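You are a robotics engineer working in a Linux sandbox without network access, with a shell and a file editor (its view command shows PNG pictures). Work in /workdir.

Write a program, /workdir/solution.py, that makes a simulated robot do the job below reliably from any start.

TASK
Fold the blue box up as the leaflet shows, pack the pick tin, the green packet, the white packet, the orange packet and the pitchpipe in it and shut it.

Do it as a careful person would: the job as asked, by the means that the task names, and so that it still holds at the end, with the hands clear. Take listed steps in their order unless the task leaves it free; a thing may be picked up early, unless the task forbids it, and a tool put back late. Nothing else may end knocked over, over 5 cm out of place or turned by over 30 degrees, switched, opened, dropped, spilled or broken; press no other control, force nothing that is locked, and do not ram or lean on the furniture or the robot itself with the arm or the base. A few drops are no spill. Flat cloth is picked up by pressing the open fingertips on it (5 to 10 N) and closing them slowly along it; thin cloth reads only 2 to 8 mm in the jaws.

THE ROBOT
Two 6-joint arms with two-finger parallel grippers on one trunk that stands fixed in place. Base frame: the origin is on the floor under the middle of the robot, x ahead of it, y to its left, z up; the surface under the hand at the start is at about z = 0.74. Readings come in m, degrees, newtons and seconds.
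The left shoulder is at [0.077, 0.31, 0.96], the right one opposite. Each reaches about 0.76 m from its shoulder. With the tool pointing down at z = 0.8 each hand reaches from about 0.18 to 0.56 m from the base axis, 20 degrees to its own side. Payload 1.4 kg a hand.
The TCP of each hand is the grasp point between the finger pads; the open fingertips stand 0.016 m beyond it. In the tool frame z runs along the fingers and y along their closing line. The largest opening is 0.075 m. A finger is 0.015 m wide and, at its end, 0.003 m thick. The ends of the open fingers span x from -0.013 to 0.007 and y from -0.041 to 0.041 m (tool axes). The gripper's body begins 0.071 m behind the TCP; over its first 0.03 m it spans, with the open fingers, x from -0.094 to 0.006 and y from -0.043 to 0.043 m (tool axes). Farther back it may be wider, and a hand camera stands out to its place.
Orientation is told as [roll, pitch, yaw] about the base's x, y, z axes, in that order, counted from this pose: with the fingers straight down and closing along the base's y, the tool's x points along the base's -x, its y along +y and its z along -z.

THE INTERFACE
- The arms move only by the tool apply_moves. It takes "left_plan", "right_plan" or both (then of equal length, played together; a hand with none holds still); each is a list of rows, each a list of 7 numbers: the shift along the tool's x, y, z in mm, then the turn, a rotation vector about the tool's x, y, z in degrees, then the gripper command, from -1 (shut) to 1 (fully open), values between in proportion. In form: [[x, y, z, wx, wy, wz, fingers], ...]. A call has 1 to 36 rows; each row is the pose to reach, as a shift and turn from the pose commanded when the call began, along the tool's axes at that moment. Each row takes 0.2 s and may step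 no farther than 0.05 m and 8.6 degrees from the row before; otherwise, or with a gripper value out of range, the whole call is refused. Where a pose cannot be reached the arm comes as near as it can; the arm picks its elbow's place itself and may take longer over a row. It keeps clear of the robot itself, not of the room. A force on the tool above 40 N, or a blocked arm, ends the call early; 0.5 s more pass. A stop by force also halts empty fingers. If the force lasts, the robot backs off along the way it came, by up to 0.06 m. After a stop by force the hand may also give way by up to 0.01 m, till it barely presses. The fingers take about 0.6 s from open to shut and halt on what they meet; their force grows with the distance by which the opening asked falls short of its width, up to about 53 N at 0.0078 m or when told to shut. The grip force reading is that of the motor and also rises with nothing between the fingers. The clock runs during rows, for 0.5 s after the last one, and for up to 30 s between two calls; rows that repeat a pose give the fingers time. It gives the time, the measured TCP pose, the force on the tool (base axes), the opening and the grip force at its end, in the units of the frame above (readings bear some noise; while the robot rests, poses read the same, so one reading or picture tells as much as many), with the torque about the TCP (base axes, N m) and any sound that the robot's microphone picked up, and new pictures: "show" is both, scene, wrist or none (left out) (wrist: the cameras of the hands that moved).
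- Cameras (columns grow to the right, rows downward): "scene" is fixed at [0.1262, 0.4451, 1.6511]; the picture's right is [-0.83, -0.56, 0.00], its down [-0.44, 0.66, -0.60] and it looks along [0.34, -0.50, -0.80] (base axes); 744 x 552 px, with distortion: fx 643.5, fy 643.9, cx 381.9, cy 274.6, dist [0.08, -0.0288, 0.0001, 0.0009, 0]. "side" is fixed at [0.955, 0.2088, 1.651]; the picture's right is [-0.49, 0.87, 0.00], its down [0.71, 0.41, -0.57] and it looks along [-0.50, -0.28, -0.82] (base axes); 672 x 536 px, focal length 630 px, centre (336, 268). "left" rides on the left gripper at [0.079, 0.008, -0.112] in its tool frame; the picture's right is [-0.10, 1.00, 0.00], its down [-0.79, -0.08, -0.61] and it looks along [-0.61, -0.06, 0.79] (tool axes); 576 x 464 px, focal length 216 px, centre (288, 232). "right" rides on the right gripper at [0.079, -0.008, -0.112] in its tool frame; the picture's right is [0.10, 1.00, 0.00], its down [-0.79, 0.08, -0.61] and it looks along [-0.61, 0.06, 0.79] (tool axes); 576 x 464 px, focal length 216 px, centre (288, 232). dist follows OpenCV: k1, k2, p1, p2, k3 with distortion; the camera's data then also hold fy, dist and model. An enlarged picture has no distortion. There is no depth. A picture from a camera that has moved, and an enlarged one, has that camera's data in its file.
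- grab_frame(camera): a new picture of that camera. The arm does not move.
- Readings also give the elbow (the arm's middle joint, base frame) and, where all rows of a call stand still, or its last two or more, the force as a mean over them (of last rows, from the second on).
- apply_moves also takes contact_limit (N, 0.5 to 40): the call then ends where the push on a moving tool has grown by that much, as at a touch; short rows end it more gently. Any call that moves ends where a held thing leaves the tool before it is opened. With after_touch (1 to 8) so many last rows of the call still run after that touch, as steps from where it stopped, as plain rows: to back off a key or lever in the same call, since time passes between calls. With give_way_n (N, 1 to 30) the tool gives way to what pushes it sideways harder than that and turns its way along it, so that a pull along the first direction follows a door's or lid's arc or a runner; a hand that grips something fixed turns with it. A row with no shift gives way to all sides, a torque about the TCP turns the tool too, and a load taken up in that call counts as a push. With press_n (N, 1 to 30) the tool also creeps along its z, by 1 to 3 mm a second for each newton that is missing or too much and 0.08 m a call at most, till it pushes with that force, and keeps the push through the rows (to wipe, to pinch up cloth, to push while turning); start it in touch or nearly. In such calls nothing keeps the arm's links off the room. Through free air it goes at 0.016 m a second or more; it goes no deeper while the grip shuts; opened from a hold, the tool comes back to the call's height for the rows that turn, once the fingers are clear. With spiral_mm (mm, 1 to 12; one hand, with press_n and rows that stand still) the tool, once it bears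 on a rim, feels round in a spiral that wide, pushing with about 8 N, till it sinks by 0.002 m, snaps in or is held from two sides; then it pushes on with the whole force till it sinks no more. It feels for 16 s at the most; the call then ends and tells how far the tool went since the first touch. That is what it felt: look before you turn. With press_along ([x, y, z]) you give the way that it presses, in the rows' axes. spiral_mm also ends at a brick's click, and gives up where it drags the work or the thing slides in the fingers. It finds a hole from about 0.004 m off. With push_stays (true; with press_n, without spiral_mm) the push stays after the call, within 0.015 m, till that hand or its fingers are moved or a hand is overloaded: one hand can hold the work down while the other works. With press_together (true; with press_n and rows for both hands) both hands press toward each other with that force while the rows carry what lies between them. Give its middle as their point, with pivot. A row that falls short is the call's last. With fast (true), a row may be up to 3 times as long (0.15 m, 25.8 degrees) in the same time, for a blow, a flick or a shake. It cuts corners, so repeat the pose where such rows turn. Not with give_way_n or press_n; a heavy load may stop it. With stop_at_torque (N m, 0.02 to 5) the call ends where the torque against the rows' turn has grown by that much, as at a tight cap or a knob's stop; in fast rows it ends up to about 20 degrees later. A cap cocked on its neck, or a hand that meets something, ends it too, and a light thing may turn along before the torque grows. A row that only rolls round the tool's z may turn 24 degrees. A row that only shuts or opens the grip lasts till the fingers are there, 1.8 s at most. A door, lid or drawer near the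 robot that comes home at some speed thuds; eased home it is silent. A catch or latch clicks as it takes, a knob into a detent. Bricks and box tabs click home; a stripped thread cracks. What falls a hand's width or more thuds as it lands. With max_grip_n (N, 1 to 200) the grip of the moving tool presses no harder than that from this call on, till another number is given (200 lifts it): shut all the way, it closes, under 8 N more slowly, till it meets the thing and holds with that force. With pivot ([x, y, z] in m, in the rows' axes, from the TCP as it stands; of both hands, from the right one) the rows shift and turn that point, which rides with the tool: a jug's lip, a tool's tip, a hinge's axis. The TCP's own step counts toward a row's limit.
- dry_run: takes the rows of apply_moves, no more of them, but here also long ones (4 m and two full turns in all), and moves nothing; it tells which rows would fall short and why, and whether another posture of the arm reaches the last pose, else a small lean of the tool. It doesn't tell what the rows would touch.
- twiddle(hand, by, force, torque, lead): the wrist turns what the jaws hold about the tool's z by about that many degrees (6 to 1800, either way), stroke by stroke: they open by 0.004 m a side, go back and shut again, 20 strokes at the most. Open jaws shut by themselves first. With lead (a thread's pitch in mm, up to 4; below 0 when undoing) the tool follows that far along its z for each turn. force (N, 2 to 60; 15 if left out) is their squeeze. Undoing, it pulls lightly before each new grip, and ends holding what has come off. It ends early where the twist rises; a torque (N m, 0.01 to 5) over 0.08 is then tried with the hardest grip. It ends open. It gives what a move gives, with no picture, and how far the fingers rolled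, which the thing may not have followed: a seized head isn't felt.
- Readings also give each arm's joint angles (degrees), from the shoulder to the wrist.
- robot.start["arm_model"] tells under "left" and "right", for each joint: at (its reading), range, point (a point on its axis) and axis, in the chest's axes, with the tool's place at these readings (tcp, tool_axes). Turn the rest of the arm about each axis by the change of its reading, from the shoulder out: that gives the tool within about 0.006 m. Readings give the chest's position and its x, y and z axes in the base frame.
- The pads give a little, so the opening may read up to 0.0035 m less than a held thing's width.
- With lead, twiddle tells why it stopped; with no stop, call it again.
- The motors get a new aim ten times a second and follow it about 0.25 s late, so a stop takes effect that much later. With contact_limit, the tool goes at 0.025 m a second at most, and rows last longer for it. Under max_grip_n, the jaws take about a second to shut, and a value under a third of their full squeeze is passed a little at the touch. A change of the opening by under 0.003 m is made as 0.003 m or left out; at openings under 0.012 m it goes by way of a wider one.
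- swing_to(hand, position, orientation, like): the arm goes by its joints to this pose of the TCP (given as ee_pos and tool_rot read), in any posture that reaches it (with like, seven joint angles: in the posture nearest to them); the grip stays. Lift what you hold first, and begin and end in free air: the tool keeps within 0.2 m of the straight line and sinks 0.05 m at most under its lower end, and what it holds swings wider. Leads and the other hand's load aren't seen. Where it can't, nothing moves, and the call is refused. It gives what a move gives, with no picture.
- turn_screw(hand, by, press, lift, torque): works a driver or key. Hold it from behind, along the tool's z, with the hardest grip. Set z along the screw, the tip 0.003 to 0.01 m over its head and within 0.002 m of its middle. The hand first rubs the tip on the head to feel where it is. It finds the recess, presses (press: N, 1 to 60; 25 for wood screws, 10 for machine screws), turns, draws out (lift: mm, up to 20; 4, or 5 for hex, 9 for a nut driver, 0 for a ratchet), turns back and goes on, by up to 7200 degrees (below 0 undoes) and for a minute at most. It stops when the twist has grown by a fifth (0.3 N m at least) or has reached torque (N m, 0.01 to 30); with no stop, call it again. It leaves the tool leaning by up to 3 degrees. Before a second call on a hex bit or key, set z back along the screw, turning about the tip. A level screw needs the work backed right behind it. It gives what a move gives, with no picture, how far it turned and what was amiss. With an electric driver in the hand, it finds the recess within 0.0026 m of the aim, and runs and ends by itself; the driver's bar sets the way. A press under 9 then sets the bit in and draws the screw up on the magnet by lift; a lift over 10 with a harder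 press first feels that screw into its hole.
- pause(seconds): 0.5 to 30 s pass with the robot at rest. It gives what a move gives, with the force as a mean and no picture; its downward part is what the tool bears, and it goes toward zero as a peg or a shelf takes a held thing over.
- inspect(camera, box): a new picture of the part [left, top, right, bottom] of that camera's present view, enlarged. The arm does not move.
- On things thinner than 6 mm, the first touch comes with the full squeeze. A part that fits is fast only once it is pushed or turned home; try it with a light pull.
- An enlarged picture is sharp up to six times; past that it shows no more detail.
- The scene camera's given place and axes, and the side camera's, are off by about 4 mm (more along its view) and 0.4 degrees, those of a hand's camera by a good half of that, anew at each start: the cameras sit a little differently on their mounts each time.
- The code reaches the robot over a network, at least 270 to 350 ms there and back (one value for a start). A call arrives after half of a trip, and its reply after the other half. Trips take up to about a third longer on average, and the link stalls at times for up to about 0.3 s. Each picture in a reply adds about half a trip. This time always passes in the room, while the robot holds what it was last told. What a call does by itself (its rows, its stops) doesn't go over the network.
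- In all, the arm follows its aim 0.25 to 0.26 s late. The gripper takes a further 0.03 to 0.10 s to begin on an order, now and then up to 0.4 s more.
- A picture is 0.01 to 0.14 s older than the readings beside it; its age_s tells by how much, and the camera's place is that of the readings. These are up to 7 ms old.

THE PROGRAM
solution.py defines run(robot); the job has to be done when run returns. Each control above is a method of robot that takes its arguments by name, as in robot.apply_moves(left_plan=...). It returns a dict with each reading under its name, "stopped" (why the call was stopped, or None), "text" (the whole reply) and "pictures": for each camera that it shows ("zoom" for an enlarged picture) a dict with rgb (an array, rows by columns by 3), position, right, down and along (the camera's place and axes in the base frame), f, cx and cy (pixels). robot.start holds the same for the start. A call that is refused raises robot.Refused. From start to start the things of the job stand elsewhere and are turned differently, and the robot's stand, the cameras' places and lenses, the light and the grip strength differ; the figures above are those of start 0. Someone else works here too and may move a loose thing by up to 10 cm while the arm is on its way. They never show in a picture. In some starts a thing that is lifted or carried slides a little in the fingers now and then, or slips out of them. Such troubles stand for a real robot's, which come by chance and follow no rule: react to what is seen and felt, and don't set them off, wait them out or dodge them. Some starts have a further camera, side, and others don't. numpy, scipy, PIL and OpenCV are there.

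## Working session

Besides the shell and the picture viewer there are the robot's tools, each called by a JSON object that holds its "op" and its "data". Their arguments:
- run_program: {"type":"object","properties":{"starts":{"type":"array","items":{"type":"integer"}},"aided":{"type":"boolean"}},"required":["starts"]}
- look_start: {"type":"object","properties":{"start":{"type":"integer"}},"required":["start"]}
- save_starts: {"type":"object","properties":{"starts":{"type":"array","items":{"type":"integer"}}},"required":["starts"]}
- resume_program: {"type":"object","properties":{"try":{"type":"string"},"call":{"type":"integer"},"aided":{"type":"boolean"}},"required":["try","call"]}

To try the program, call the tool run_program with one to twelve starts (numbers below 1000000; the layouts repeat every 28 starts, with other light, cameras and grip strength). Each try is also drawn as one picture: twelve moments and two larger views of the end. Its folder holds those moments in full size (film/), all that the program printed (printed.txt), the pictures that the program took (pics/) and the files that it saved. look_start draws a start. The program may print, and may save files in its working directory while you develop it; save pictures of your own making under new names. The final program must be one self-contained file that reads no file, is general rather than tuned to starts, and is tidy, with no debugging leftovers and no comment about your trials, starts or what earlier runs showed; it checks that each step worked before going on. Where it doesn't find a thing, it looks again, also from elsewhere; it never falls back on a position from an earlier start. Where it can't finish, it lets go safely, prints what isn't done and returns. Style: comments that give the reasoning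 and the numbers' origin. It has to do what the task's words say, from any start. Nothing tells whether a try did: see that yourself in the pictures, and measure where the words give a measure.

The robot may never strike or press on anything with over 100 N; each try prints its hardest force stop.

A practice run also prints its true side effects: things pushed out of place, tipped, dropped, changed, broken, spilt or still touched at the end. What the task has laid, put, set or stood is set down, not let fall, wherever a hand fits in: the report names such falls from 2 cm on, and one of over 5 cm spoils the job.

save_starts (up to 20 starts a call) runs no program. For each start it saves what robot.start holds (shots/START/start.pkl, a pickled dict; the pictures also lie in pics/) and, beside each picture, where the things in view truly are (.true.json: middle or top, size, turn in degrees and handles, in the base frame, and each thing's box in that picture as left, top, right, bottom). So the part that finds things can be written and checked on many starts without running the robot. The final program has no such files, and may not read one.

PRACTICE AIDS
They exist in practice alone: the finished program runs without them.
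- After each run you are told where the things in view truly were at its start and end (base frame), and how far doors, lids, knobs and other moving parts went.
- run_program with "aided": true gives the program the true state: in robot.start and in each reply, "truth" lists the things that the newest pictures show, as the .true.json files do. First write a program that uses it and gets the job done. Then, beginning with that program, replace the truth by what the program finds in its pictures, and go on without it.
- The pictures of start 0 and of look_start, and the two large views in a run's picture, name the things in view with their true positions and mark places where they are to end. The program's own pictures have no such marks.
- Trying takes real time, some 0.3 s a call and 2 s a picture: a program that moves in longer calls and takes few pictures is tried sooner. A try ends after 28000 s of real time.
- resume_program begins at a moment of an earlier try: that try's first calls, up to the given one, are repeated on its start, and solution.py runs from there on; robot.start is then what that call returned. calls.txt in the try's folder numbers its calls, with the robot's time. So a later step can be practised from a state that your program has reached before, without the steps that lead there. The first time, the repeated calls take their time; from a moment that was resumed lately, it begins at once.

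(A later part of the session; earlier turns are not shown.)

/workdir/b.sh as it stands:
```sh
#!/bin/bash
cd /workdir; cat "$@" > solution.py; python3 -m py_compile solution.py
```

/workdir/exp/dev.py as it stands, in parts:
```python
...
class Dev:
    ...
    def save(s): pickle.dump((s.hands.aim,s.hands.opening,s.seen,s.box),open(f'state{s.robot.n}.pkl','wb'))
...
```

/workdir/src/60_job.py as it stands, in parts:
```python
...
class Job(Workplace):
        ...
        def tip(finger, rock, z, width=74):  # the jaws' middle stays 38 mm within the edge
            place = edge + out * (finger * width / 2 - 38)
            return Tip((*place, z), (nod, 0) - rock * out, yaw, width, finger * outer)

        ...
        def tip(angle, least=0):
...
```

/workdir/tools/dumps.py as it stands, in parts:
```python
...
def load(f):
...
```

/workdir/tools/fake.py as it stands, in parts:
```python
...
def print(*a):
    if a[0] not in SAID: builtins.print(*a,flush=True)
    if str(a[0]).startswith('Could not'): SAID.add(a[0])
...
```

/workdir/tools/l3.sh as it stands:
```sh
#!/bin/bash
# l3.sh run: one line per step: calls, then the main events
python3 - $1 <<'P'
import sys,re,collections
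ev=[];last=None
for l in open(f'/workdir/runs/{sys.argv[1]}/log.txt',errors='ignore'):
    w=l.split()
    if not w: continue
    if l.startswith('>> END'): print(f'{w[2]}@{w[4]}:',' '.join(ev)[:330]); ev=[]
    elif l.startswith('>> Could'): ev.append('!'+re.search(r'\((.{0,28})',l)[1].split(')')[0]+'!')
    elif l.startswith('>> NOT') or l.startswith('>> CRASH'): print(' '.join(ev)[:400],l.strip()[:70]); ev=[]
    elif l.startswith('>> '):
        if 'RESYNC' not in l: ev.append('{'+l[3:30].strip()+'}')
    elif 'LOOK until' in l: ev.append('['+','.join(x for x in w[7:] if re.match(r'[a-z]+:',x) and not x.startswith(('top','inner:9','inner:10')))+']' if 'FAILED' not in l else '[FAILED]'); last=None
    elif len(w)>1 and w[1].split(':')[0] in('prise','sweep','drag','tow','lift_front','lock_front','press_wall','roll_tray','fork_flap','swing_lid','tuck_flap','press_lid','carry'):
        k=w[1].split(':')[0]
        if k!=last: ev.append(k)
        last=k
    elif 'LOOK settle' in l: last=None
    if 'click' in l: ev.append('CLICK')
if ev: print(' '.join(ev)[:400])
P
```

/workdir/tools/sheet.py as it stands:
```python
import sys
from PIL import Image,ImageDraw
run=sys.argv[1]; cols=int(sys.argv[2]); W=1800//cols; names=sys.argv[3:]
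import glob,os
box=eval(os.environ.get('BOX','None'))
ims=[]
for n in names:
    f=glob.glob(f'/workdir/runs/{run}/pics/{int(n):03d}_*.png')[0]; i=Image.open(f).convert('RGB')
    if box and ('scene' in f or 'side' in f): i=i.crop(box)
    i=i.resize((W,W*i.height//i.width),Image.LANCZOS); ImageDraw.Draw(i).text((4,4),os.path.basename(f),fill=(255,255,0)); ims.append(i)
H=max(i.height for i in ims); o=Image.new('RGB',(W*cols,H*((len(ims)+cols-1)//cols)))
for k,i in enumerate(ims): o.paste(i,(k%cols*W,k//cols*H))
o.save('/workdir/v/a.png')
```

View /workdir/v/b.png

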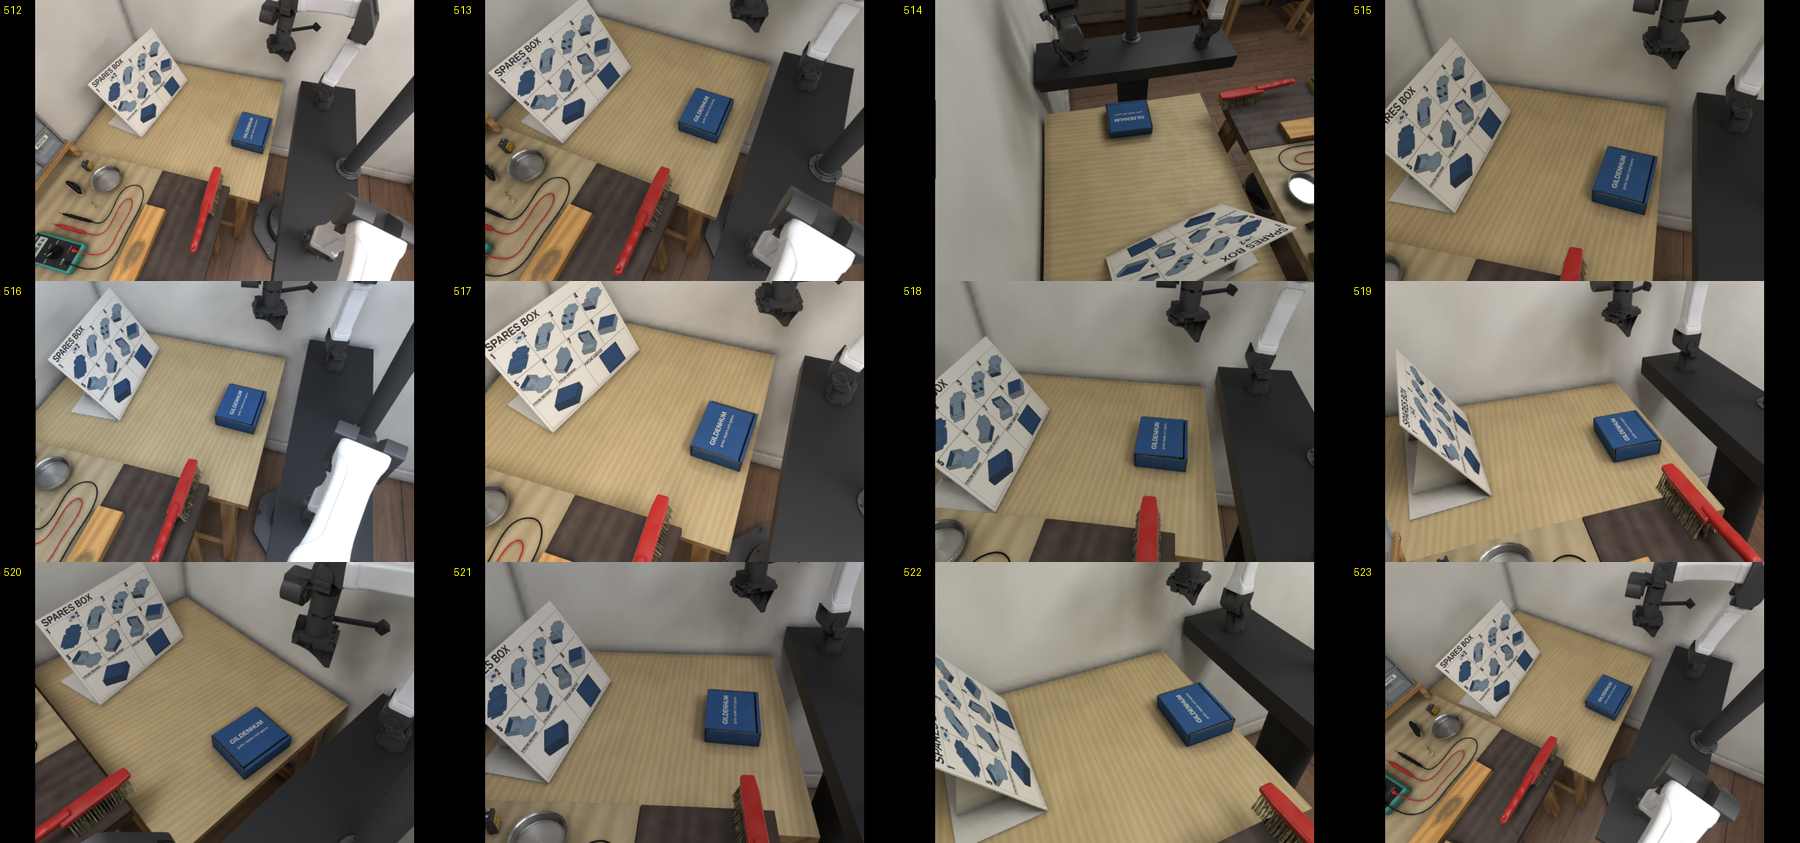

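```bash
cd /workdir && python3 tools/sheet.py 118_start521 4 172 173 174 175 190 191 192 193 208 209 210 211; ./l3.sh 2>/dev/null | head -3; ls tools
```

```text
cl.py
dumps.py
elev.py
fake.py
fakeall.sh
l2.sh
l3.sh
lab.py
lg.sh
load.py
locs.py
offsets.pkl
ov.py
reg.py
relay.py
relearn.py
rims.py
sheet.py
sub.py
things.py
u.py
```

View /workdir/v/a.png

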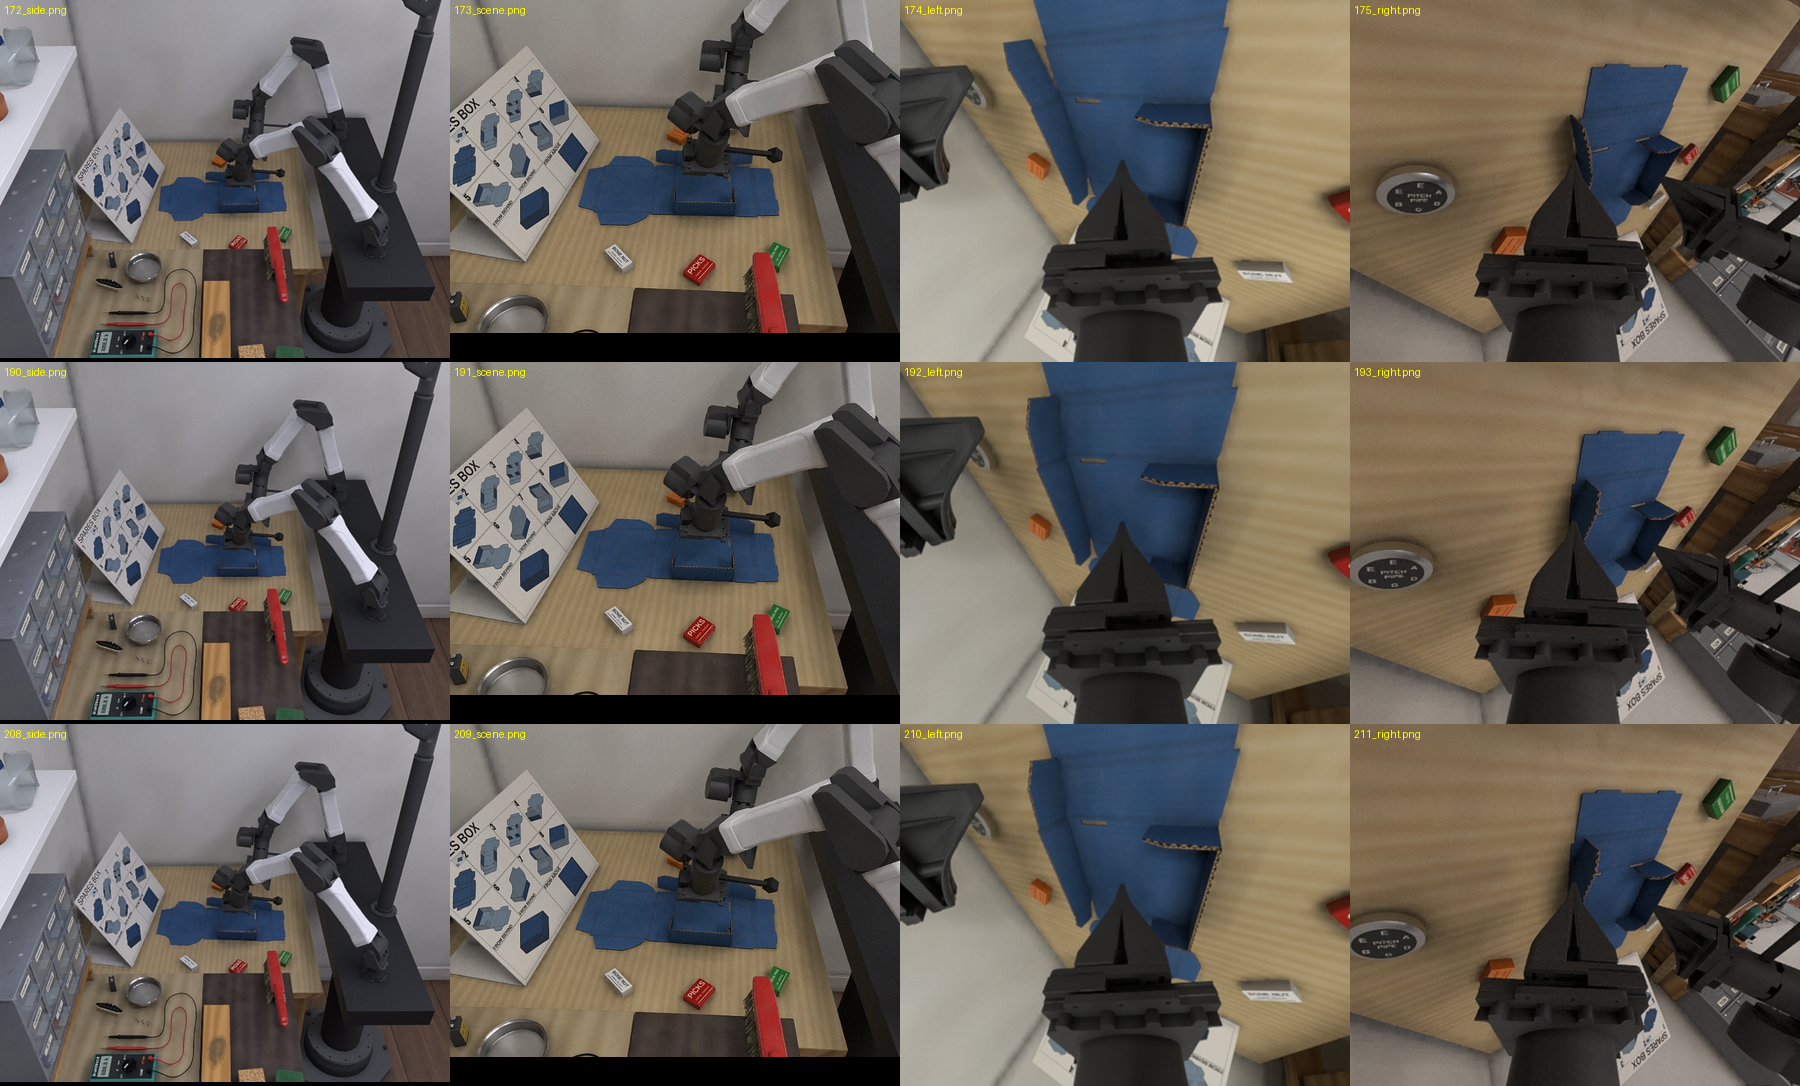

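```bash
cd /workdir && cat > solution.py <<'EOF'
def run(robot):
    print(robot.start['text'][:1500])
    for c in ('left', 'right', 'side', 'scene'):
        r = robot.grab_frame(camera=c)
    for t in r.get('truth', []):
        if any(k in str(t.get('name')) for k in ('right front ear', 'right side')) or t.get('name') == 'blue box':
            print({k: v for k, v in t.items() if k != 'box'})
EOF
```

```text
(no output)
```

{"op": "resume_program", "data": {"try": "118_start521", "call": 156, "aided": true}}

```text
start 521: the program ran to its end; ended at 286 s after 4 calls; force stops 1, the hardest at 51 N; side effects: spares box is still touched; spares box front is still touched; spares box right front ear is still touched; picture: runs/119_start521/film.png
truly, at the start (base frame, m): blue box middle [0.435, -0.084, 0.741], turned -82.0 degrees; pick tin middle [0.457, 0.164, 0.748], turned -126.0 degrees; blue box inside top [0.436, -0.083, 0.743], turned -82.0 degrees; green packet middle [0.301, 0.125, 0.749], turned -119.0 degrees; white packet middle [0.607, 0.122, 0.748], turned 132.0 degrees; orange packet middle [0.522, -0.279, 0.75], turned 145.0 degrees; pitchpipe middle [0.382, -0.339, 0.748], turned 65.0 degrees; hand brush middle [0.355, 0.385, 0.889], turned -88.0 degrees; sponge middle [0.352, 0.675, 0.866]; blue box right front ear middle [0.354, -0.207, 0.741], turned to -0.0 degrees (shut 90.0, open 0.0); blue box inner wall middle [0.288, -0.105, 0.741], turned to 0.0 degrees (shut 90.0, open 0.0); blue box wall top middle [0.314, -0.102, 0.741], turned to -0.0 degrees (shut 90.0, open 0.0); blue box front wall middle [0.34, -0.098, 0.741], turned to -0.0 degrees (shut 90.0, open 0.0); maple blank middle [0.524, 0.57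, 0.862], turned -90.0 degrees; sanding block middle [0.435, 0.675, 0.865], turned -84.0 degrees; blue box right side middle [0.451, -0.193, 0.741], turned to 0.0 degrees (shut 90.0, open 0.0)
truly, at the end (base frame, m): blue box middle [0.452, -0.076, 0.742], turned -90.0 degrees; pick tin middle [0.457, 0.164, 0.748], turned -126.0 degrees; blue box inside top [0.454, -0.076, 0.743], turned -90.0 degrees; green packet middle [0.301, 0.125, 0.749], turned -119.0 degrees; white packet middle [0.622, 0.144, 0.748], turned 133.0 degrees; orange packet middle [0.522, -0.279, 0.75], turned 145.0 degrees; pitchpipe middle [0.382, -0.339, 0.748], turned 65.0 degrees; blue box right front ear middle [0.355, -0.163, 0.765], turned to 3.8 degrees (shut 90.0, open 0.0); blue box left front ear middle [0.384, -0.015, 0.768], turned to 89.8 degrees (shut 90.0, open 0.0); blue box front wall middle [0.357, -0.076, 0.741], turned to -0.1 degrees (shut 90.0, open 0.0); blue box left side middle [0.452, 0.014, 0.765], turned to 83.5 degrees (shut 90.0, open 0.0); blue box wall top middle [0.33, -0.076, 0.742], turned to 1.3 degrees (shut 90.0, open 0.0); blue box inner wall middle [0.303, -0.076, 0.742], turned to -0.0 degrees (shut 90.0, open 0.0); blue box left back ear middle [0.519, -0.013, 0.768], turned to 92.5 degrees (shut 90.0, open 0.0); blue box right side middle [0.452, -0.165, 0.765], turned to 84.0 degrees (shut 90.0, open 0.0); blue box back wall middle [0.547, -0.075, 0.742], turned to 0.0 degrees (shut 90.0, open 0.0)
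truly, parts that move: blue box right front ear turns from 90 (shut) to 0 (open) degrees: -0 at the start, -35.6 to 3.9 on the way, 3.8 at the end; blue box inner wall turns from 90 (shut) to 0 (open) degrees: 0 at the start, 0 to 0 on the way, -0 at the end; blue box wall top turns from 90 (shut) to 0 (open) degrees: -0 at the start, -0 to 1.3 on the way, 1.3 at the end; blue box front wall turns from 90 (shut) to 0 (open) degrees: -0 at the start, -0.1 to 0.5 on the way, -0.1 at the end; blue box right side turns from 90 (shut) to 0 (open) degrees: 0 at the start, 0 to 148.7 on the way, 84 at the end; blue box left front ear turns from 90 (shut) to 0 (open) degrees: -0 at the start, -26.8 to 159.1 on the way, 89.8 at the end; blue box left side turns from 90 (shut) to 0 (open) degrees: 0 at the start, 0 to 145.9 on the way, 83.5 at the end; blue box left back ear turns from 90 (shut) to 0 (open) degrees: 0 at the start, -26.8 to 162.8 on the way, 92.5 at the end
clock: 283.7
left_ee_pos: [0.4074, -0.0563, 0.7636]
left_tool_rot: [-29.8, -5.5, 4.4]
left_ft_force: [-1.5, 1.4, 3.9]
left_torque: [-0.09, 0.04, -0.03]
left_grip_width: 0.0
left_gripper_force: 42.4
left_joint angles: [36.2, 50.9, 0.0, 88.6, 16.3, 71.1, 43.2]
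left_elbow: [0.2409, 0.167, 1.1261]
right_ee_pos: [0.3333, -0.1659, 0.7697]
right_tool_rot: [30.9, -16.9, -8.4]
right_ft_force: [-3.1, -0.6, 5.5]
right_torque: [-0.06, 0.05, 0.0]
right_grip_width: 0.0002
right_gripper_force: 1.8
right_joint angles: [10.8, 20.6, 0.0, 144.7, -11.5, 66.3, 20.1]
right_elbow: [0.1709, -0.279, 1.207]
right joints allow a turn about the tool's z of: [100.0, -150.0]
chest position: [-0.0002, 0.0001, 0.9599]
chest axes: [[1.0, 0.0001, 0.0001], [-0.0001, 1.0, 0.0], [-0.0001, 0.0, 1.0]]
stops so far: 1, the hardest at 51 N
stopped in row 9 (right hand): the force on the tool passed its limit at 51 N (the readings are from after the stop); the commanded pose is now the measured one
{'name': 'blue box', 'centre': [0.452, -0.076, 0.742], 'size': [0.173, 0.143, 0.003], 'yaw': -90.0, 'tilt': 0, 'foot_top_z': [0.74, 0.743]}
{'name': 'blue box right front ear', 'centre': [0.355, -0.163, 0.765], 'handles': [[0.332, -0.161, 0.761]], 'moves': 'turns', 'axis': [0.0, 0.1, -0.99], 'pivot': [0.384, -0.165, 0.766], 'now': 3.8, 'shut_open': [90.0, 0.0]}
{'name': 'blue box right side', 'centre': [0.452, -0.165, 0.765], 'moves': 'turns', 'axis': [-1.0, 0.0, 0.0], 'pivot': [0.452, -0.162, 0.741], 'now': 84.0, 'shut_open': [90.0, 0.0]}
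```

```bash
cd /workdir && cp old/final_b.py solution.py; ls runs/119_start521/pics | grep png | tr '\n' ' '
```

```text
188_left.png 189_right.png 190_side.png 191_scene.png 
```

```bash
cd /workdir && python3 tools/sheet.py 119_start521 2 188 189; grep -n "def turn_ear" -A22 src/60_job.py | sed -n 8,32p
```

```text
136-        """Take an ear round its crease (e: -1 in front, 1 behind) and squeeze it against its side,
137-        while the other hand holds the floor down. The finger starts low and leans out, so that it
138-        tips the ear's end up; else that end digs into the floor."""
139-        s, helper = SIGN[hand], OTHER[hand]
140-
141-        def tip(angle, z, lean, force=0.0, radius=44 if e < 0 else 41):
142-            c, n = math.cos(math.radians(angle)), math.sin(math.radians(angle))
143-            nod = 16 if e > 0 else np.clip(8 + angle / 3, 5, 26)
144-            return Tip((e * (68 + radius * c), s * (89 - radius * n), z), (-nod, s * lean),
145-                       push=(-e * force * n, -s * force * c, 0))
146-
147-        now = min(self.angle(panel), 0)
148-        first = tip(now - 22, 9, 30, radius=50)
149-        holder = Tip((-35 if e < 0 else 0, -s * 28, CARD), (-5, -s * 26))
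150-        self.approach(**{hand: first.shifted(0, s * 15, 60), helper: holder.shifted(0, 0, 70)})
151-        self.expect({panel: (88, -60, 120), hand + ' side': (80, 50, 95)})
152-        self.hold(helper, holder, 22)
153-        self.go(**{hand: [first]})
154-        self.go(step=10, dwell=DWELL, **{hand: [
155-            tip(now, 9, 30), tip(0, 9, 30), tip(20, 10, 30, 1.5), tip(40, 12, 30, 3), tip(60, 19, 24, 4),
156-            tip(80, 27, 16, 4), tip(100, 32, 8, 4), tip(118, 23, 0, 4), tip(135, 14, -2, 5, 38)]})
157-        self.go(step=15, **{hand: [tip(115, 12, 0), tip(90, 11, 8), tip(65, 11, 12), tip(45, 12, 15),
```

View /workdir/v/a.png

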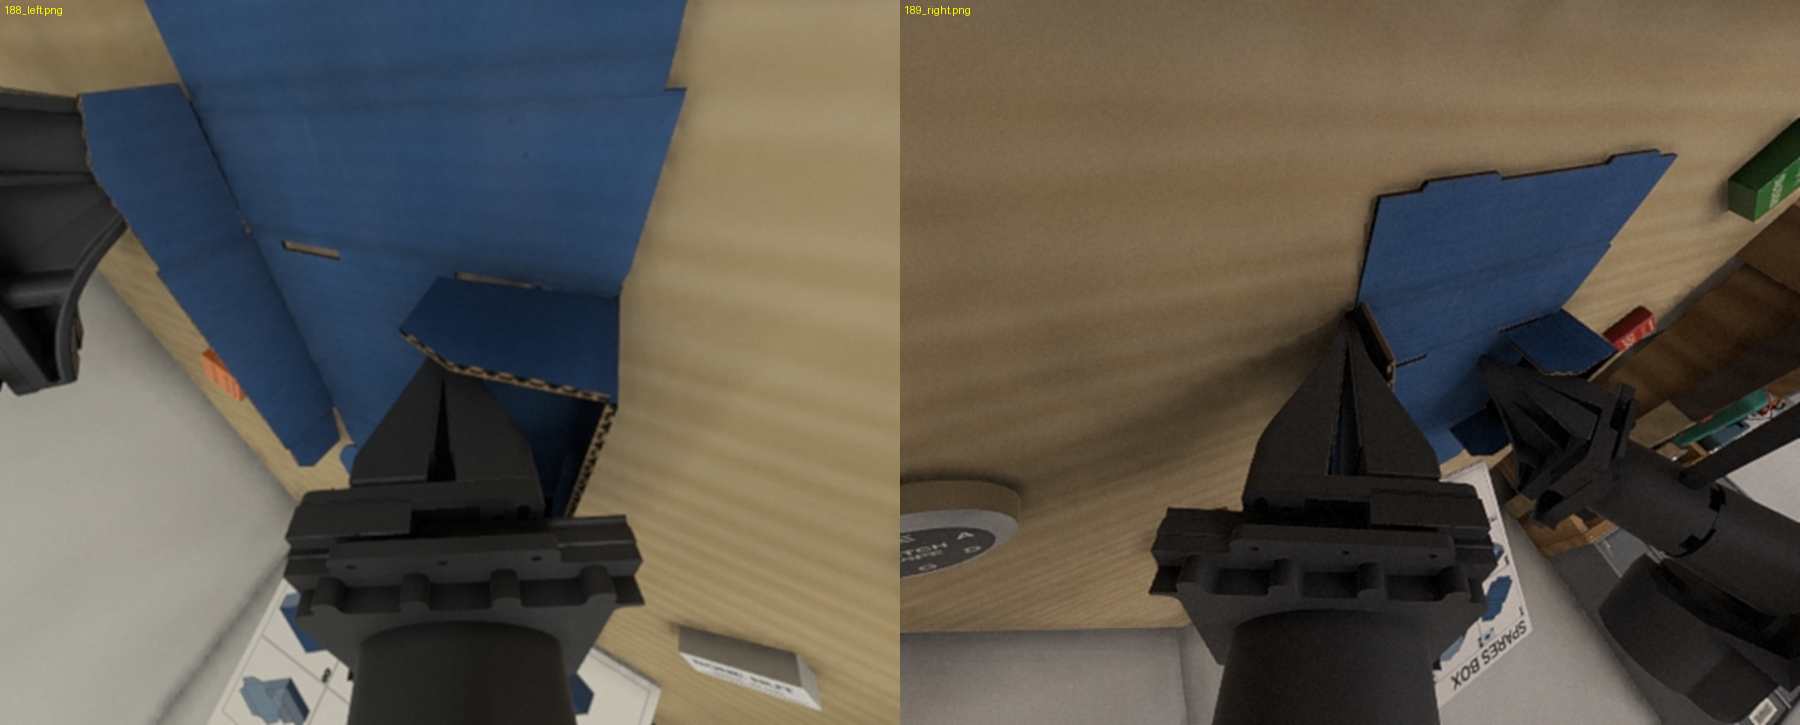

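```bash
cd /workdir; ls shots/20/pics shots/48 2>/dev/null; python3 - <<'EOF'
import json,glob
from PIL import Image
fs=sorted(glob.glob('shots/20/pics/*.png'))
ims=[Image.open(f).convert('RGB') for f in fs]
o=Image.new('RGB',(1500,1120))
for k,i in enumerate(ims): o.paste(i,(k%2*750,k//2*560))
o.save('v/a.png')
seen={}
for f in glob.glob('shots/20/pics/*.true.json'):
    d=json.load(open(f)); d=d if isinstance(d,list) else d.get('things',d)
    for t in d: seen[t['name']]=t
for n,t in seen.items():
    if 'blue box ' not in n: print(n,t.get('centre'),t.get('yaw'))
EOF
grep -n "def find_table" -A32 src/30_vision.py
```

```text
shots/20/pics:
000_left.json
000_left.png
000_left.true.json
000_right.json
000_right.png
000_right.true.json
000_scene.json
000_scene.png
000_scene.true.json
000_side.json
000_side.png
000_side.true.json
blue box [0.556, 0.228, 0.741] 77.0
pick tin [0.427, 0.482, 0.748] 128.0
green packet [0.191, 0.386, 0.749] -44.0
white packet [0.376, 0.579, 0.748] -74.0
orange packet [0.54, -0.006, 0.75] -48.0
pitchpipe [0.696, 0.068, 0.748] 159.0
hand brush [0.085, 0.558, 0.889] -43.0
140:def find_table(views):
141-    """The frame at the table's front right corner: wood within its two edges, none outside."""
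142-    def stencil(plan, view, frame):
143-        def bands(near, far):
144-            return [apply(frame, rectangle(near, far, near, 0.62)),
145-                    apply(frame, rectangle(near, 0.48, near, far))]
146-        return plan.mean(bands(0, 0.04)) - plan.mean(bands(-0.04, 0.04), bands(0, 0.04))
147-
148-    def image(view):  # the blank may overhang the edge, so blue tells nothing
149-        return view.shows('wood') + 0.5 * view.shows('blue')
150-
151-    frame, _ = match(views, image, stencil, 0.66, (0.45, -0.35), 0.4, 0.01, range(-60, 61, 3))
152-    yaws = heading(frame) + np.arange(-3, 3.1, 0.5)
153-    return match(views, image, stencil, 0.66, frame[:3, 3], 0.03, 0.003, yaws)[0]
154-
155-
156-def find_box(views, box, span, turn):
157-    """The box, folded as it is, moved to where its outline covers most blue and least else."""
158-    def stencil(plan, view, frame):
159-        return plan.mean([view.shadow(o, TABLE) for o in Box(frame, box.angles).outlines()])
160-
161-    def image(view):  # an arm may hide part of it, so grey tells nothing
162-        return 2 * view.shows('blue') + view.shows(*GREYS) - 1
163-
164-    yaws = heading(box.frame) + np.arange(-turn, turn + 0.1, 3)
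165-    frame, _ = match(views, image, stencil, 0.33, box.frame[:3, 3], span, 0.006, yaws)
166-    yaws = heading(frame) + np.arange(-3, 3.1, 1)
167-    return Box(match(views, image, stencil, 0.33, frame[:3, 3], 0.015, 0.003, yaws)[0], box.angles)
168-
169-
170-def fit_thing(views, thing, middle, span, yaws):
171-    """The frame, at the height of `middle`, at which a thing's top has its colour and what is
172-    around it has not; and its score in each view. Its sides may be in the shade and don't count."""
```

View /workdir/v/a.png

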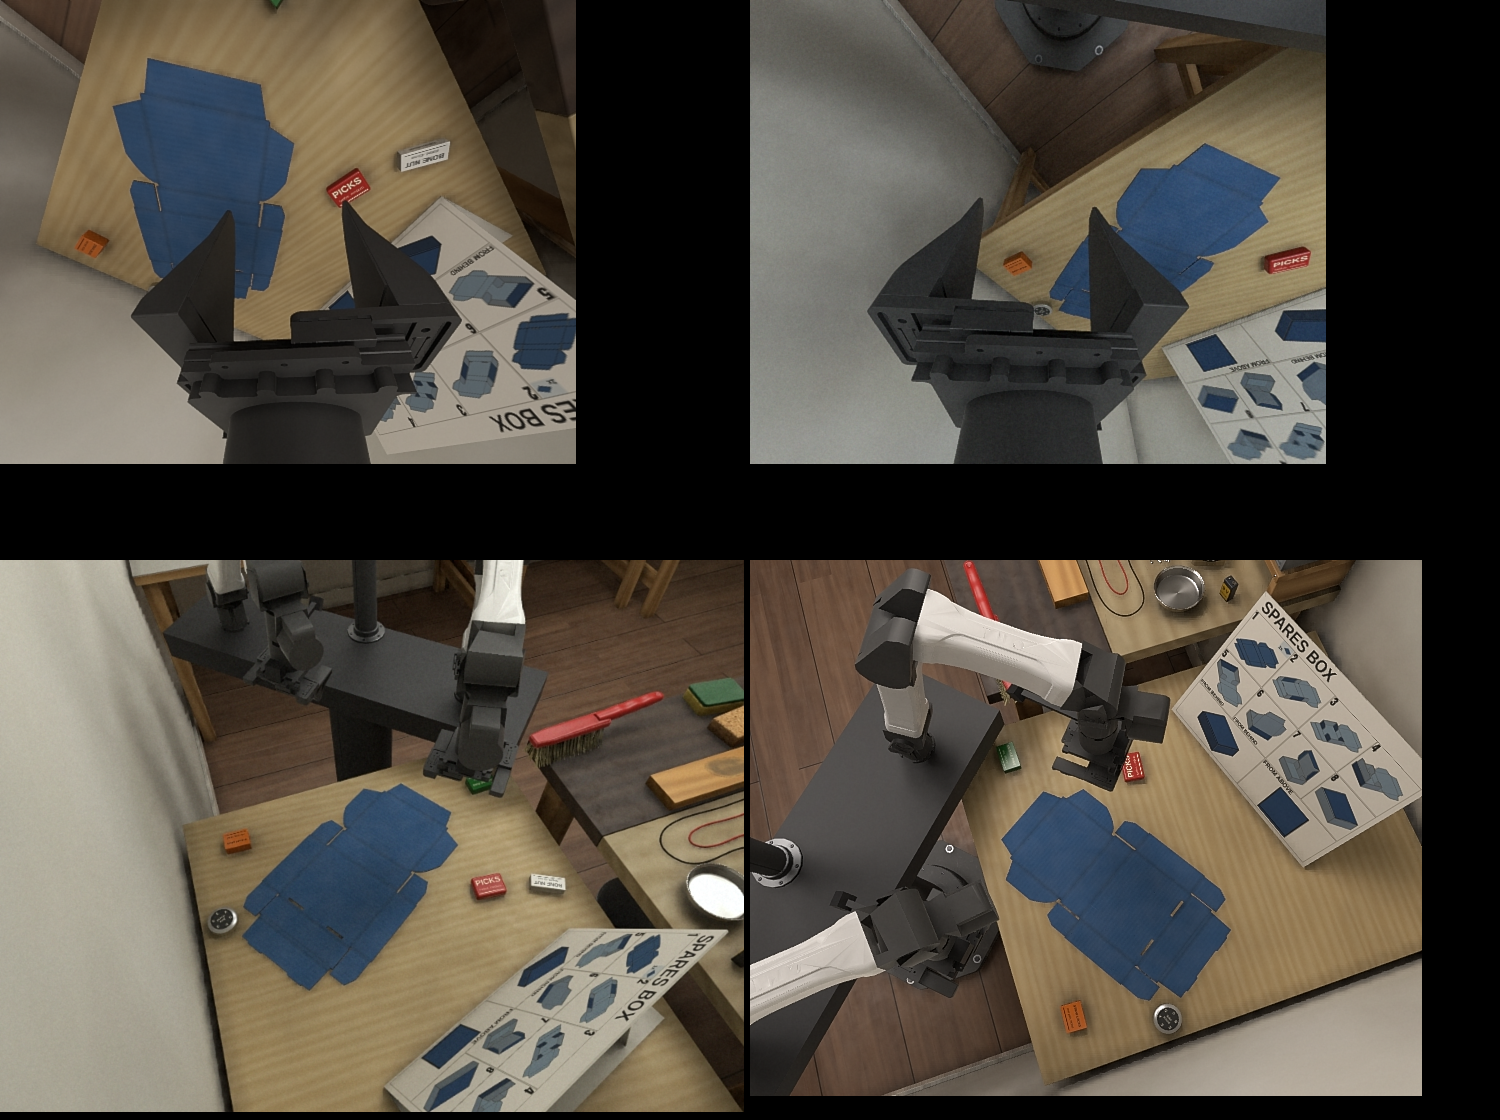

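```bash
cd /workdir && python3 - <<'EOF'
import sys,re
sys.path.insert(0,'tools'); from sub import sub
sub('60_job.py',[("tip(now, 9, 30), tip(0, 9, 30), tip(20, 10, 30, 1.5), tip(40, 12, 30, 3), tip(60, 19, 24, 4),",
"tip(now, 10, 30), tip(0, 12, 30), tip(20, 12, 30, 1.5), tip(40, 12, 30, 3), tip(60, 19, 24, 4),"),
('''        tips the ear's end up; else that end digs into the floor."""''','''        tips the ear's end up; else that end digs into the floor. At a height of 12 mm its lowest
        corner clears the flat end wall's edge by 4 mm."""''')])
EOF
./b.sh src/[1-6]*.py; awk 'length>112' solution.py; grep -n "def table" -A6 tools/fake.py | cut -c1-260; WHY=1 LOG=1 timeout 300 python3 tools/fake.py '[20]' 2>&1 | tail -12 | cut -c1-400
```

```text
5:def table(i): i%=28; return on_table(.24+OX.get(i,0),-.435+OY.get(i,0)) if i!=20 else on_table(.55,-.14,44.5)
6-NAMES=['fin']*2*len(COARSE_FACE)+['palm']*9+['neck']*2+['stalk']*4+['cam','m5a','m5b','m4','fa1','fa2','fa3','elb']
7-class Fake:
8-    class Refused(Exception): pass
9-    def __init__(s,i):
10-        s.st=pickle.load(open(f'/workdir/shots/{i}/start.pkl','rb')); s.ch={h:Chain(s.st,h) for h in HANDS}
11-        s.T={h:read_pose(s.st,h) for h in HANDS}; s.q={h:np.array(s.st[h+'_joint angles'])[Chain.USED] for h in HANDS}; s.w={h:75 for h in HANDS}
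  FAIL survey the right hand does not reach [0.5 0.2 0.8]
20 0 0 T12 | bear/ease right:-99
```

```bash
cd /workdir && cp solution.py old/final_c.py; diff old/final_b.py solution.py; python3 -c "import solution"
```

```text
1794c1794,1795
<         tips the ear's end up; else that end digs into the floor."""
---
>         tips the ear's end up; else that end digs into the floor. At a height of 12 mm its lowest
>         corner clears the flat end wall's edge by 4 mm."""
1811c1812
<             tip(now, 9, 30), tip(0, 9, 30), tip(20, 10, 30, 1.5), tip(40, 12, 30, 3), tip(60, 19, 24, 4),
---
>             tip(now, 10, 30), tip(0, 12, 30), tip(20, 12, 30, 1.5), tip(40, 12, 30, 3), tip(60, 19, 24, 4),
```

{"op": "run_program", "data": {"starts": [524,525,526,527,528,529,530,531,532,533,534,535]}}

```text
start 524: the program ran to its end; ended at 54 s after 34 calls; force stops 0; side effects: none; picture: runs/120_start524/film.png
truly, at the start (base frame, m): blue box middle [0.556, 0.228, 0.741], turned 77.0 degrees; pick tin middle [0.427, 0.482, 0.748], turned 128.0 degrees; blue box inside top [0.554, 0.228, 0.743], turned 77.0 degrees; green packet middle [0.191, 0.386, 0.749], turned -44.0 degrees; white packet middle [0.376, 0.579, 0.748], turned -74.0 degrees; orange packet middle [0.54, -0.006, 0.75], turned -48.0 degrees; pitchpipe middle [0.696, 0.068, 0.748], turned 159.0 degrees; blue box left lid wing middle [0.351, 0.172, 0.741], turned to 0.0 degrees (shut 90.0, open 0.0); blue box lid flap middle [0.292, 0.287, 0.741], turned to 0.0 degrees (shut 90.0, open 0.0); blue box lid middle [0.375, 0.269, 0.741], turned to 0.0 degrees (shut 90.0, open 0.0); blue box left back ear middle [0.44, 0.142, 0.741], turned to 0.0 degrees (shut 90.0, open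 0.0); blue box right lid wing middle [0.394, 0.367, 0.741], turned to 0.0 degrees (shut 90.0, open 0.0); hand brush middle [0.085, 0.558, 0.889], turned -43.0 degrees; blue box back wall middle [0.463, 0.249, 0.741], turned to -0.0 degrees (shut 90.0, open 0.0); blue box left side middle [0.532, 0.121, 0.741], turned to 0.0 degrees (shut 90.0, open 0.0); blue box right back ear middle [0.488, 0.356, 0.741], turned to 0.0 degrees (shut 90.0, open 0.0)
truly, at the end (base frame, m): blue box middle [0.556, 0.228, 0.741], turned 77.0 degrees; pick tin middle [0.427, 0.482, 0.748], turned 128.0 degrees; blue box inside top [0.554, 0.228, 0.743], turned 77.0 degrees; green packet middle [0.191, 0.386, 0.749], turned -44.0 degrees; white packet middle [0.376, 0.579, 0.748], turned -74.0 degrees; orange packet middle [0.54, -0.006, 0.75], turned -48.0 degrees; pitchpipe middle [0.696, 0.068, 0.748], turned 159.0 degrees; blue box left back ear middle [0.44, 0.142, 0.741], turned to 0.0 degrees (shut 90.0, open 0.0); blue box left side middle [0.532, 0.121, 0.741], turned to 0.0 degrees (shut 90.0, open 0.0); blue box left lid wing middle [0.351, 0.172, 0.741], turned to 0.0 degrees (shut 90.0, open 0.0); blue box back wall middle [0.463, 0.249, 0.741], turned to -0.0 degrees (shut 90.0, open 0.0); blue box left front ear middle [0.627, 0.099, 0.741], turned to -0.0 degrees (shut 90.0, open 0.0); blue box lid middle [0.375, 0.269, 0.741], turned to 0.0 degrees (shut 90.0, open 0.0); blue box right lid wing middle [0.394, 0.367, 0.741], turned to 0.0 degrees (shut 90.0, open 0.0); blue box right back ear middle [0.488, 0.356, 0.741], turned to 0.0 degrees (shut 90.0, open 0.0); blue box lid flap middle [0.292, 0.287, 0.741], turned to 0.0 degrees (shut 90.0, open 0.0)
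truly, parts that move: blue box left lid wing turns from 90 (shut) to 0 (open) degrees: 0 at the start, 0 to 0 on the way, 0 at the end; blue box lid flap turns from 90 (shut) to 0 (open) degrees: 0 at the start, 0 to 0 on the way, 0 at the end; blue box lid turns from 90 (shut) to 0 (open) degrees: 0 at the start, 0 to 0 on the way, 0 at the end; blue box left back ear turns from 90 (shut) to 0 (open) degrees: 0 at the start, 0 to 0 on the way, 0 at the end; blue box right lid wing turns from 90 (shut) to 0 (open) degrees: 0 at the start, 0 to 0 on the way, 0 at the end; blue box back wall turns from 90 (shut) to 0 (open) degrees: -0 at the start, -0 to -0 on the way, -0 at the end; blue box left side turns from 90 (shut) to 0 (open) degrees: 0 at the start, 0 to 0 on the way, 0 at the end; blue box right back ear turns from 90 (shut) to 0 (open) degrees: 0 at the start, 0 to 0 on the way, 0 at the end
Stopped, since the right hand does not reach [0.521 0.173 0.759]. Not done: survey, lay out, raise sides, turn ears, build front, crease back, fold flap, fold wings, pack, shut, withdraw.

start 525: the program ran to its end; ended at 883 s after 499 calls; force stops 0; side effects: none; picture: runs/120_start525/film.png
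truly, at the start (base frame, m): blue box middle [0.457, -0.124, 0.741], turned -106.0 degrees; pick tin middle [0.37, 0.152, 0.748], turned -33.0 degrees; blue box inside top [0.459, -0.125, 0.743], turned -106.0 degrees; green packet middle [0.638, 0.002, 0.749], turned 37.0 degrees; white packet middle [0.669, 0.127, 0.748], turned 93.0 degrees; orange packet middle [0.323, -0.283, 0.75], turned 78.0 degrees; pitchpipe middle [0.409, -0.353, 0.748], turned -73.0 degrees; hand brush middle [0.405, 0.385, 0.889], turned -88.0 degrees; blue box right front ear middle [0.333, -0.203, 0.741], turned to -0.0 degrees (shut 90.0, open 0.0); blue box right side middle [0.426, -0.23, 0.741], turned to 0.0 degrees (shut 90.0, open 0.0); blue box front wall middle [0.366, -0.098, 0.741], turned to -0.0 degrees (shut 90.0, open 0.0); blue box wall top middle [0.34, -0.09, 0.741], turned to -0.0 degrees (shut 90.0, open 0.0); blue box inner wall middle [0.314, -0.083, 0.741], turned to 0.0 degrees (shut 90.0, open 0.0); blue box right back ear middle [0.517, -0.256, 0.741], turned to 0.0 degrees (shut 90.0, open 0.0); blue box back wall middle [0.549, -0.151, 0.741], turned to -0.0 degrees (shut 90.0, open 0.0); sponge middle [0.402, 0.675, 0.866]
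truly, at the end (base frame, m): blue box middle [0.353, -0.087, 0.741], turned -94.0 degrees; blue box inside top [0.355, -0.087, 0.743], turned -94.0 degrees; blue box right lid wing middle [0.352, -0.168, 0.772], turned to 93.1 degrees (shut 90.0, open 0.0); blue box right side middle [0.348, -0.174, 0.765], turned to 89.6 degrees (shut 90.0, open 0.0); blue box wall top middle [0.285, -0.083, 0.788], turned to 93.2 degrees (shut 90.0, open 0.0); blue box lid middle [0.36, -0.088, 0.789], turned to 91.9 degrees (shut 90.0, open 0.0); blue box lid flap middle [0.293, -0.083, 0.771], turned to 87.5 degrees (shut 90.0, open 0.0); blue box front wall middle [0.281, -0.083, 0.765], turned to 89.4 degrees (shut 90.0, open 0.0); blue box inner wall middle [0.289, -0.083, 0.765], turned to 85.9 degrees (shut 90.0, open 0.0); blue box back wall middle [0.426, -0.092, 0.765], turned to 87.3 degrees (shut 90.0, open 0.0); sponge middle [0.402, 0.675, 0.866]; hand brush middle [0.405, 0.385, 0.889], turned -88.0 degrees; blue box left lid wing middle [0.362, -0.008, 0.772], turned to 96.6 degrees (shut 90.0, open 0.0); blue box left side middle [0.359, -0.001, 0.765], turned to 89.6 degrees (shut 90.0, open 0.0); sanding block middle [0.485, 0.675, 0.865], turned -84.0 degrees
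truly, parts that move: blue box right front ear turns from 90 (shut) to 0 (open) degrees: -0 at the start, -27.9 to 158.9 on the way, 89.6 at the end; blue box right side turns from 90 (shut) to 0 (open) degrees: 0 at the start, -0.1 to 146.7 on the way, 89.6 at the end; blue box front wall turns from 90 (shut) to 0 (open) degrees: -0 at the start, -0 to 90.6 on the way, 89.4 at the end; blue box wall top turns from 90 (shut) to 0 (open) degrees: -0 at the start, -0 to 96.3 on the way, 93.2 at the end; blue box inner wall turns from 90 (shut) to 0 (open) degrees: 0 at the start, 0 to 110.9 on the way, 85.9 at the end; blue box right back ear turns from 90 (shut) to 0 (open) degrees: 0 at the start, -27.9 to 160.2 on the way, 89.9 at the end; blue box back wall turns from 90 (shut) to 0 (open) degrees: -0 at the start, -0.8 to 90.5 on the way, 87.3 at the end; blue box left front ear turns from 90 (shut) to 0 (open) degrees: -0 at the start, -33.1 to 159.3 on the way, 89.6 at the end
The box is folded, packed and shut.

start 526: the program ran to its end; ended at 839 s after 468 calls; force stops 0; side effects: none; picture: runs/120_start526/film.png
truly, at the start (base frame, m): blue box middle [0.461, -0.092, 0.741], turned -67.0 degrees; pick tin middle [0.313, 0.184, 0.748], turned -171.0 degrees; blue box inside top [0.462, -0.092, 0.743], turned -67.0 degrees; green packet middle [0.603, 0.165, 0.749], turned 52.0 degrees; white packet middle [0.318, 0.09, 0.748], turned 164.0 degrees; orange packet middle [0.659, -0.253, 0.75], turned 163.0 degrees; pitchpipe middle [0.411, -0.301, 0.748], turned 9.0 degrees; blue box wall top middle [0.348, -0.139, 0.741], turned to -0.0 degrees (shut 90.0, open 0.0); blue box inner wall middle [0.324, -0.15, 0.741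], turned to 0.0 degrees (shut 90.0, open 0.0); blue box front wall middle [0.373, -0.129, 0.741], turned to -0.0 degrees (shut 90.0, open 0.0); blue box right front ear middle [0.414, -0.231, 0.741], turned to -0.0 degrees (shut 90.0, open 0.0); blue box left front ear middle [0.329, -0.028, 0.741], turned to -0.0 degrees (shut 90.0, open 0.0); blue box left side middle [0.418, 0.009, 0.741], turned to 0.0 degrees (shut 90.0, open 0.0); blue box right side middle [0.503, -0.194, 0.741], turned to 0.0 degrees (shut 90.0, open 0.0); hand brush middle [0.405, 0.385, 0.889], turned -88.0 degrees; blue box left back ear middle [0.506, 0.046, 0.741], turned to 0.0 degrees (shut 90.0, open 0.0)
truly, at the end (base frame, m): blue box middle [0.35, -0.09, 0.741], turned -93.0 degrees; blue box inside top [0.352, -0.09, 0.743], turned -93.0 degrees; green packet middle [0.327, -0.04, 0.752], turned -1.0 degrees; blue box right lid wing middle [0.35, -0.172, 0.774], turned to 90.9 degrees (shut 90.0, open 0.0); blue box right side middle [0.346, -0.177, 0.765], turned to 89.3 degrees (shut 90.0, open 0.0); blue box wall top middle [0.282, -0.087, 0.789], turned to 90.3 degrees (shut 90.0, open 0.0); blue box lid middle [0.357, -0.09, 0.791], turned to 90.4 degrees (shut 90.0, open 0.0); blue box lid flap middle [0.29, -0.087, 0.775], turned to 88.8 degrees (shut 90.0, open 0.0); blue box front wall middle [0.278, -0.086, 0.765], turned to 89.4 degrees (shut 90.0, open 0.0); blue box back wall middle [0.423, -0.093, 0.765], turned to 87.2 degrees (shut 90.0, open 0.0); blue box left front ear middle [0.284, -0.029, 0.765], turned to 89.6 degrees (shut 90.0, open 0.0); blue box left lid wing middle [0.357, -0.01, 0.774], turned to 96.9 degrees (shut 90.0, open 0.0); sponge middle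 [0.402, 0.675, 0.866]; blue box left side middle [0.354, -0.003, 0.765], turned to 89.3 degrees (shut 90.0, open 0.0); hand brush middle [0.405, 0.385, 0.889], turned -88.0 degrees; sanding block middle [0.485, 0.675, 0.865], turned -84.0 degrees
truly, parts that move: blue box wall top turns from 90 (shut) to 0 (open) degrees: -0 at the start, -0 to 95.7 on the way, 90.3 at the end; blue box inner wall turns from 90 (shut) to 0 (open) degrees: 0 at the start, 0 to 110.9 on the way, 88.8 at the end; blue box front wall turns from 90 (shut) to 0 (open) degrees: -0 at the start, -0 to 90.6 on the way, 89.4 at the end; blue box right front ear turns from 90 (shut) to 0 (open) degrees: -0 at the start, -29.3 to 159.8 on the way, 89.6 at the end; blue box left front ear turns from 90 (shut) to 0 (open) degrees: -0 at the start, -32.4 to 159.9 on the way, 89.6 at the end; blue box left side turns from 90 (shut) to 0 (open) degrees: 0 at the start, -0.1 to 147.9 on the way, 89.3 at the end; blue box right side turns from 90 (shut) to 0 (open) degrees: 0 at the start, 0 to 147.2 on the way, 89.3 at the end; blue box left back ear turns from 90 (shut) to 0 (open) degrees: 0 at the start, -32.4 to 165.4 on the way, 92.8 at the end
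The box is folded, packed and shut.

start 527: the program ran to its end; ended at 843 s after 464 calls; force stops 0; side effects: none; picture: runs/120_start527/film.png
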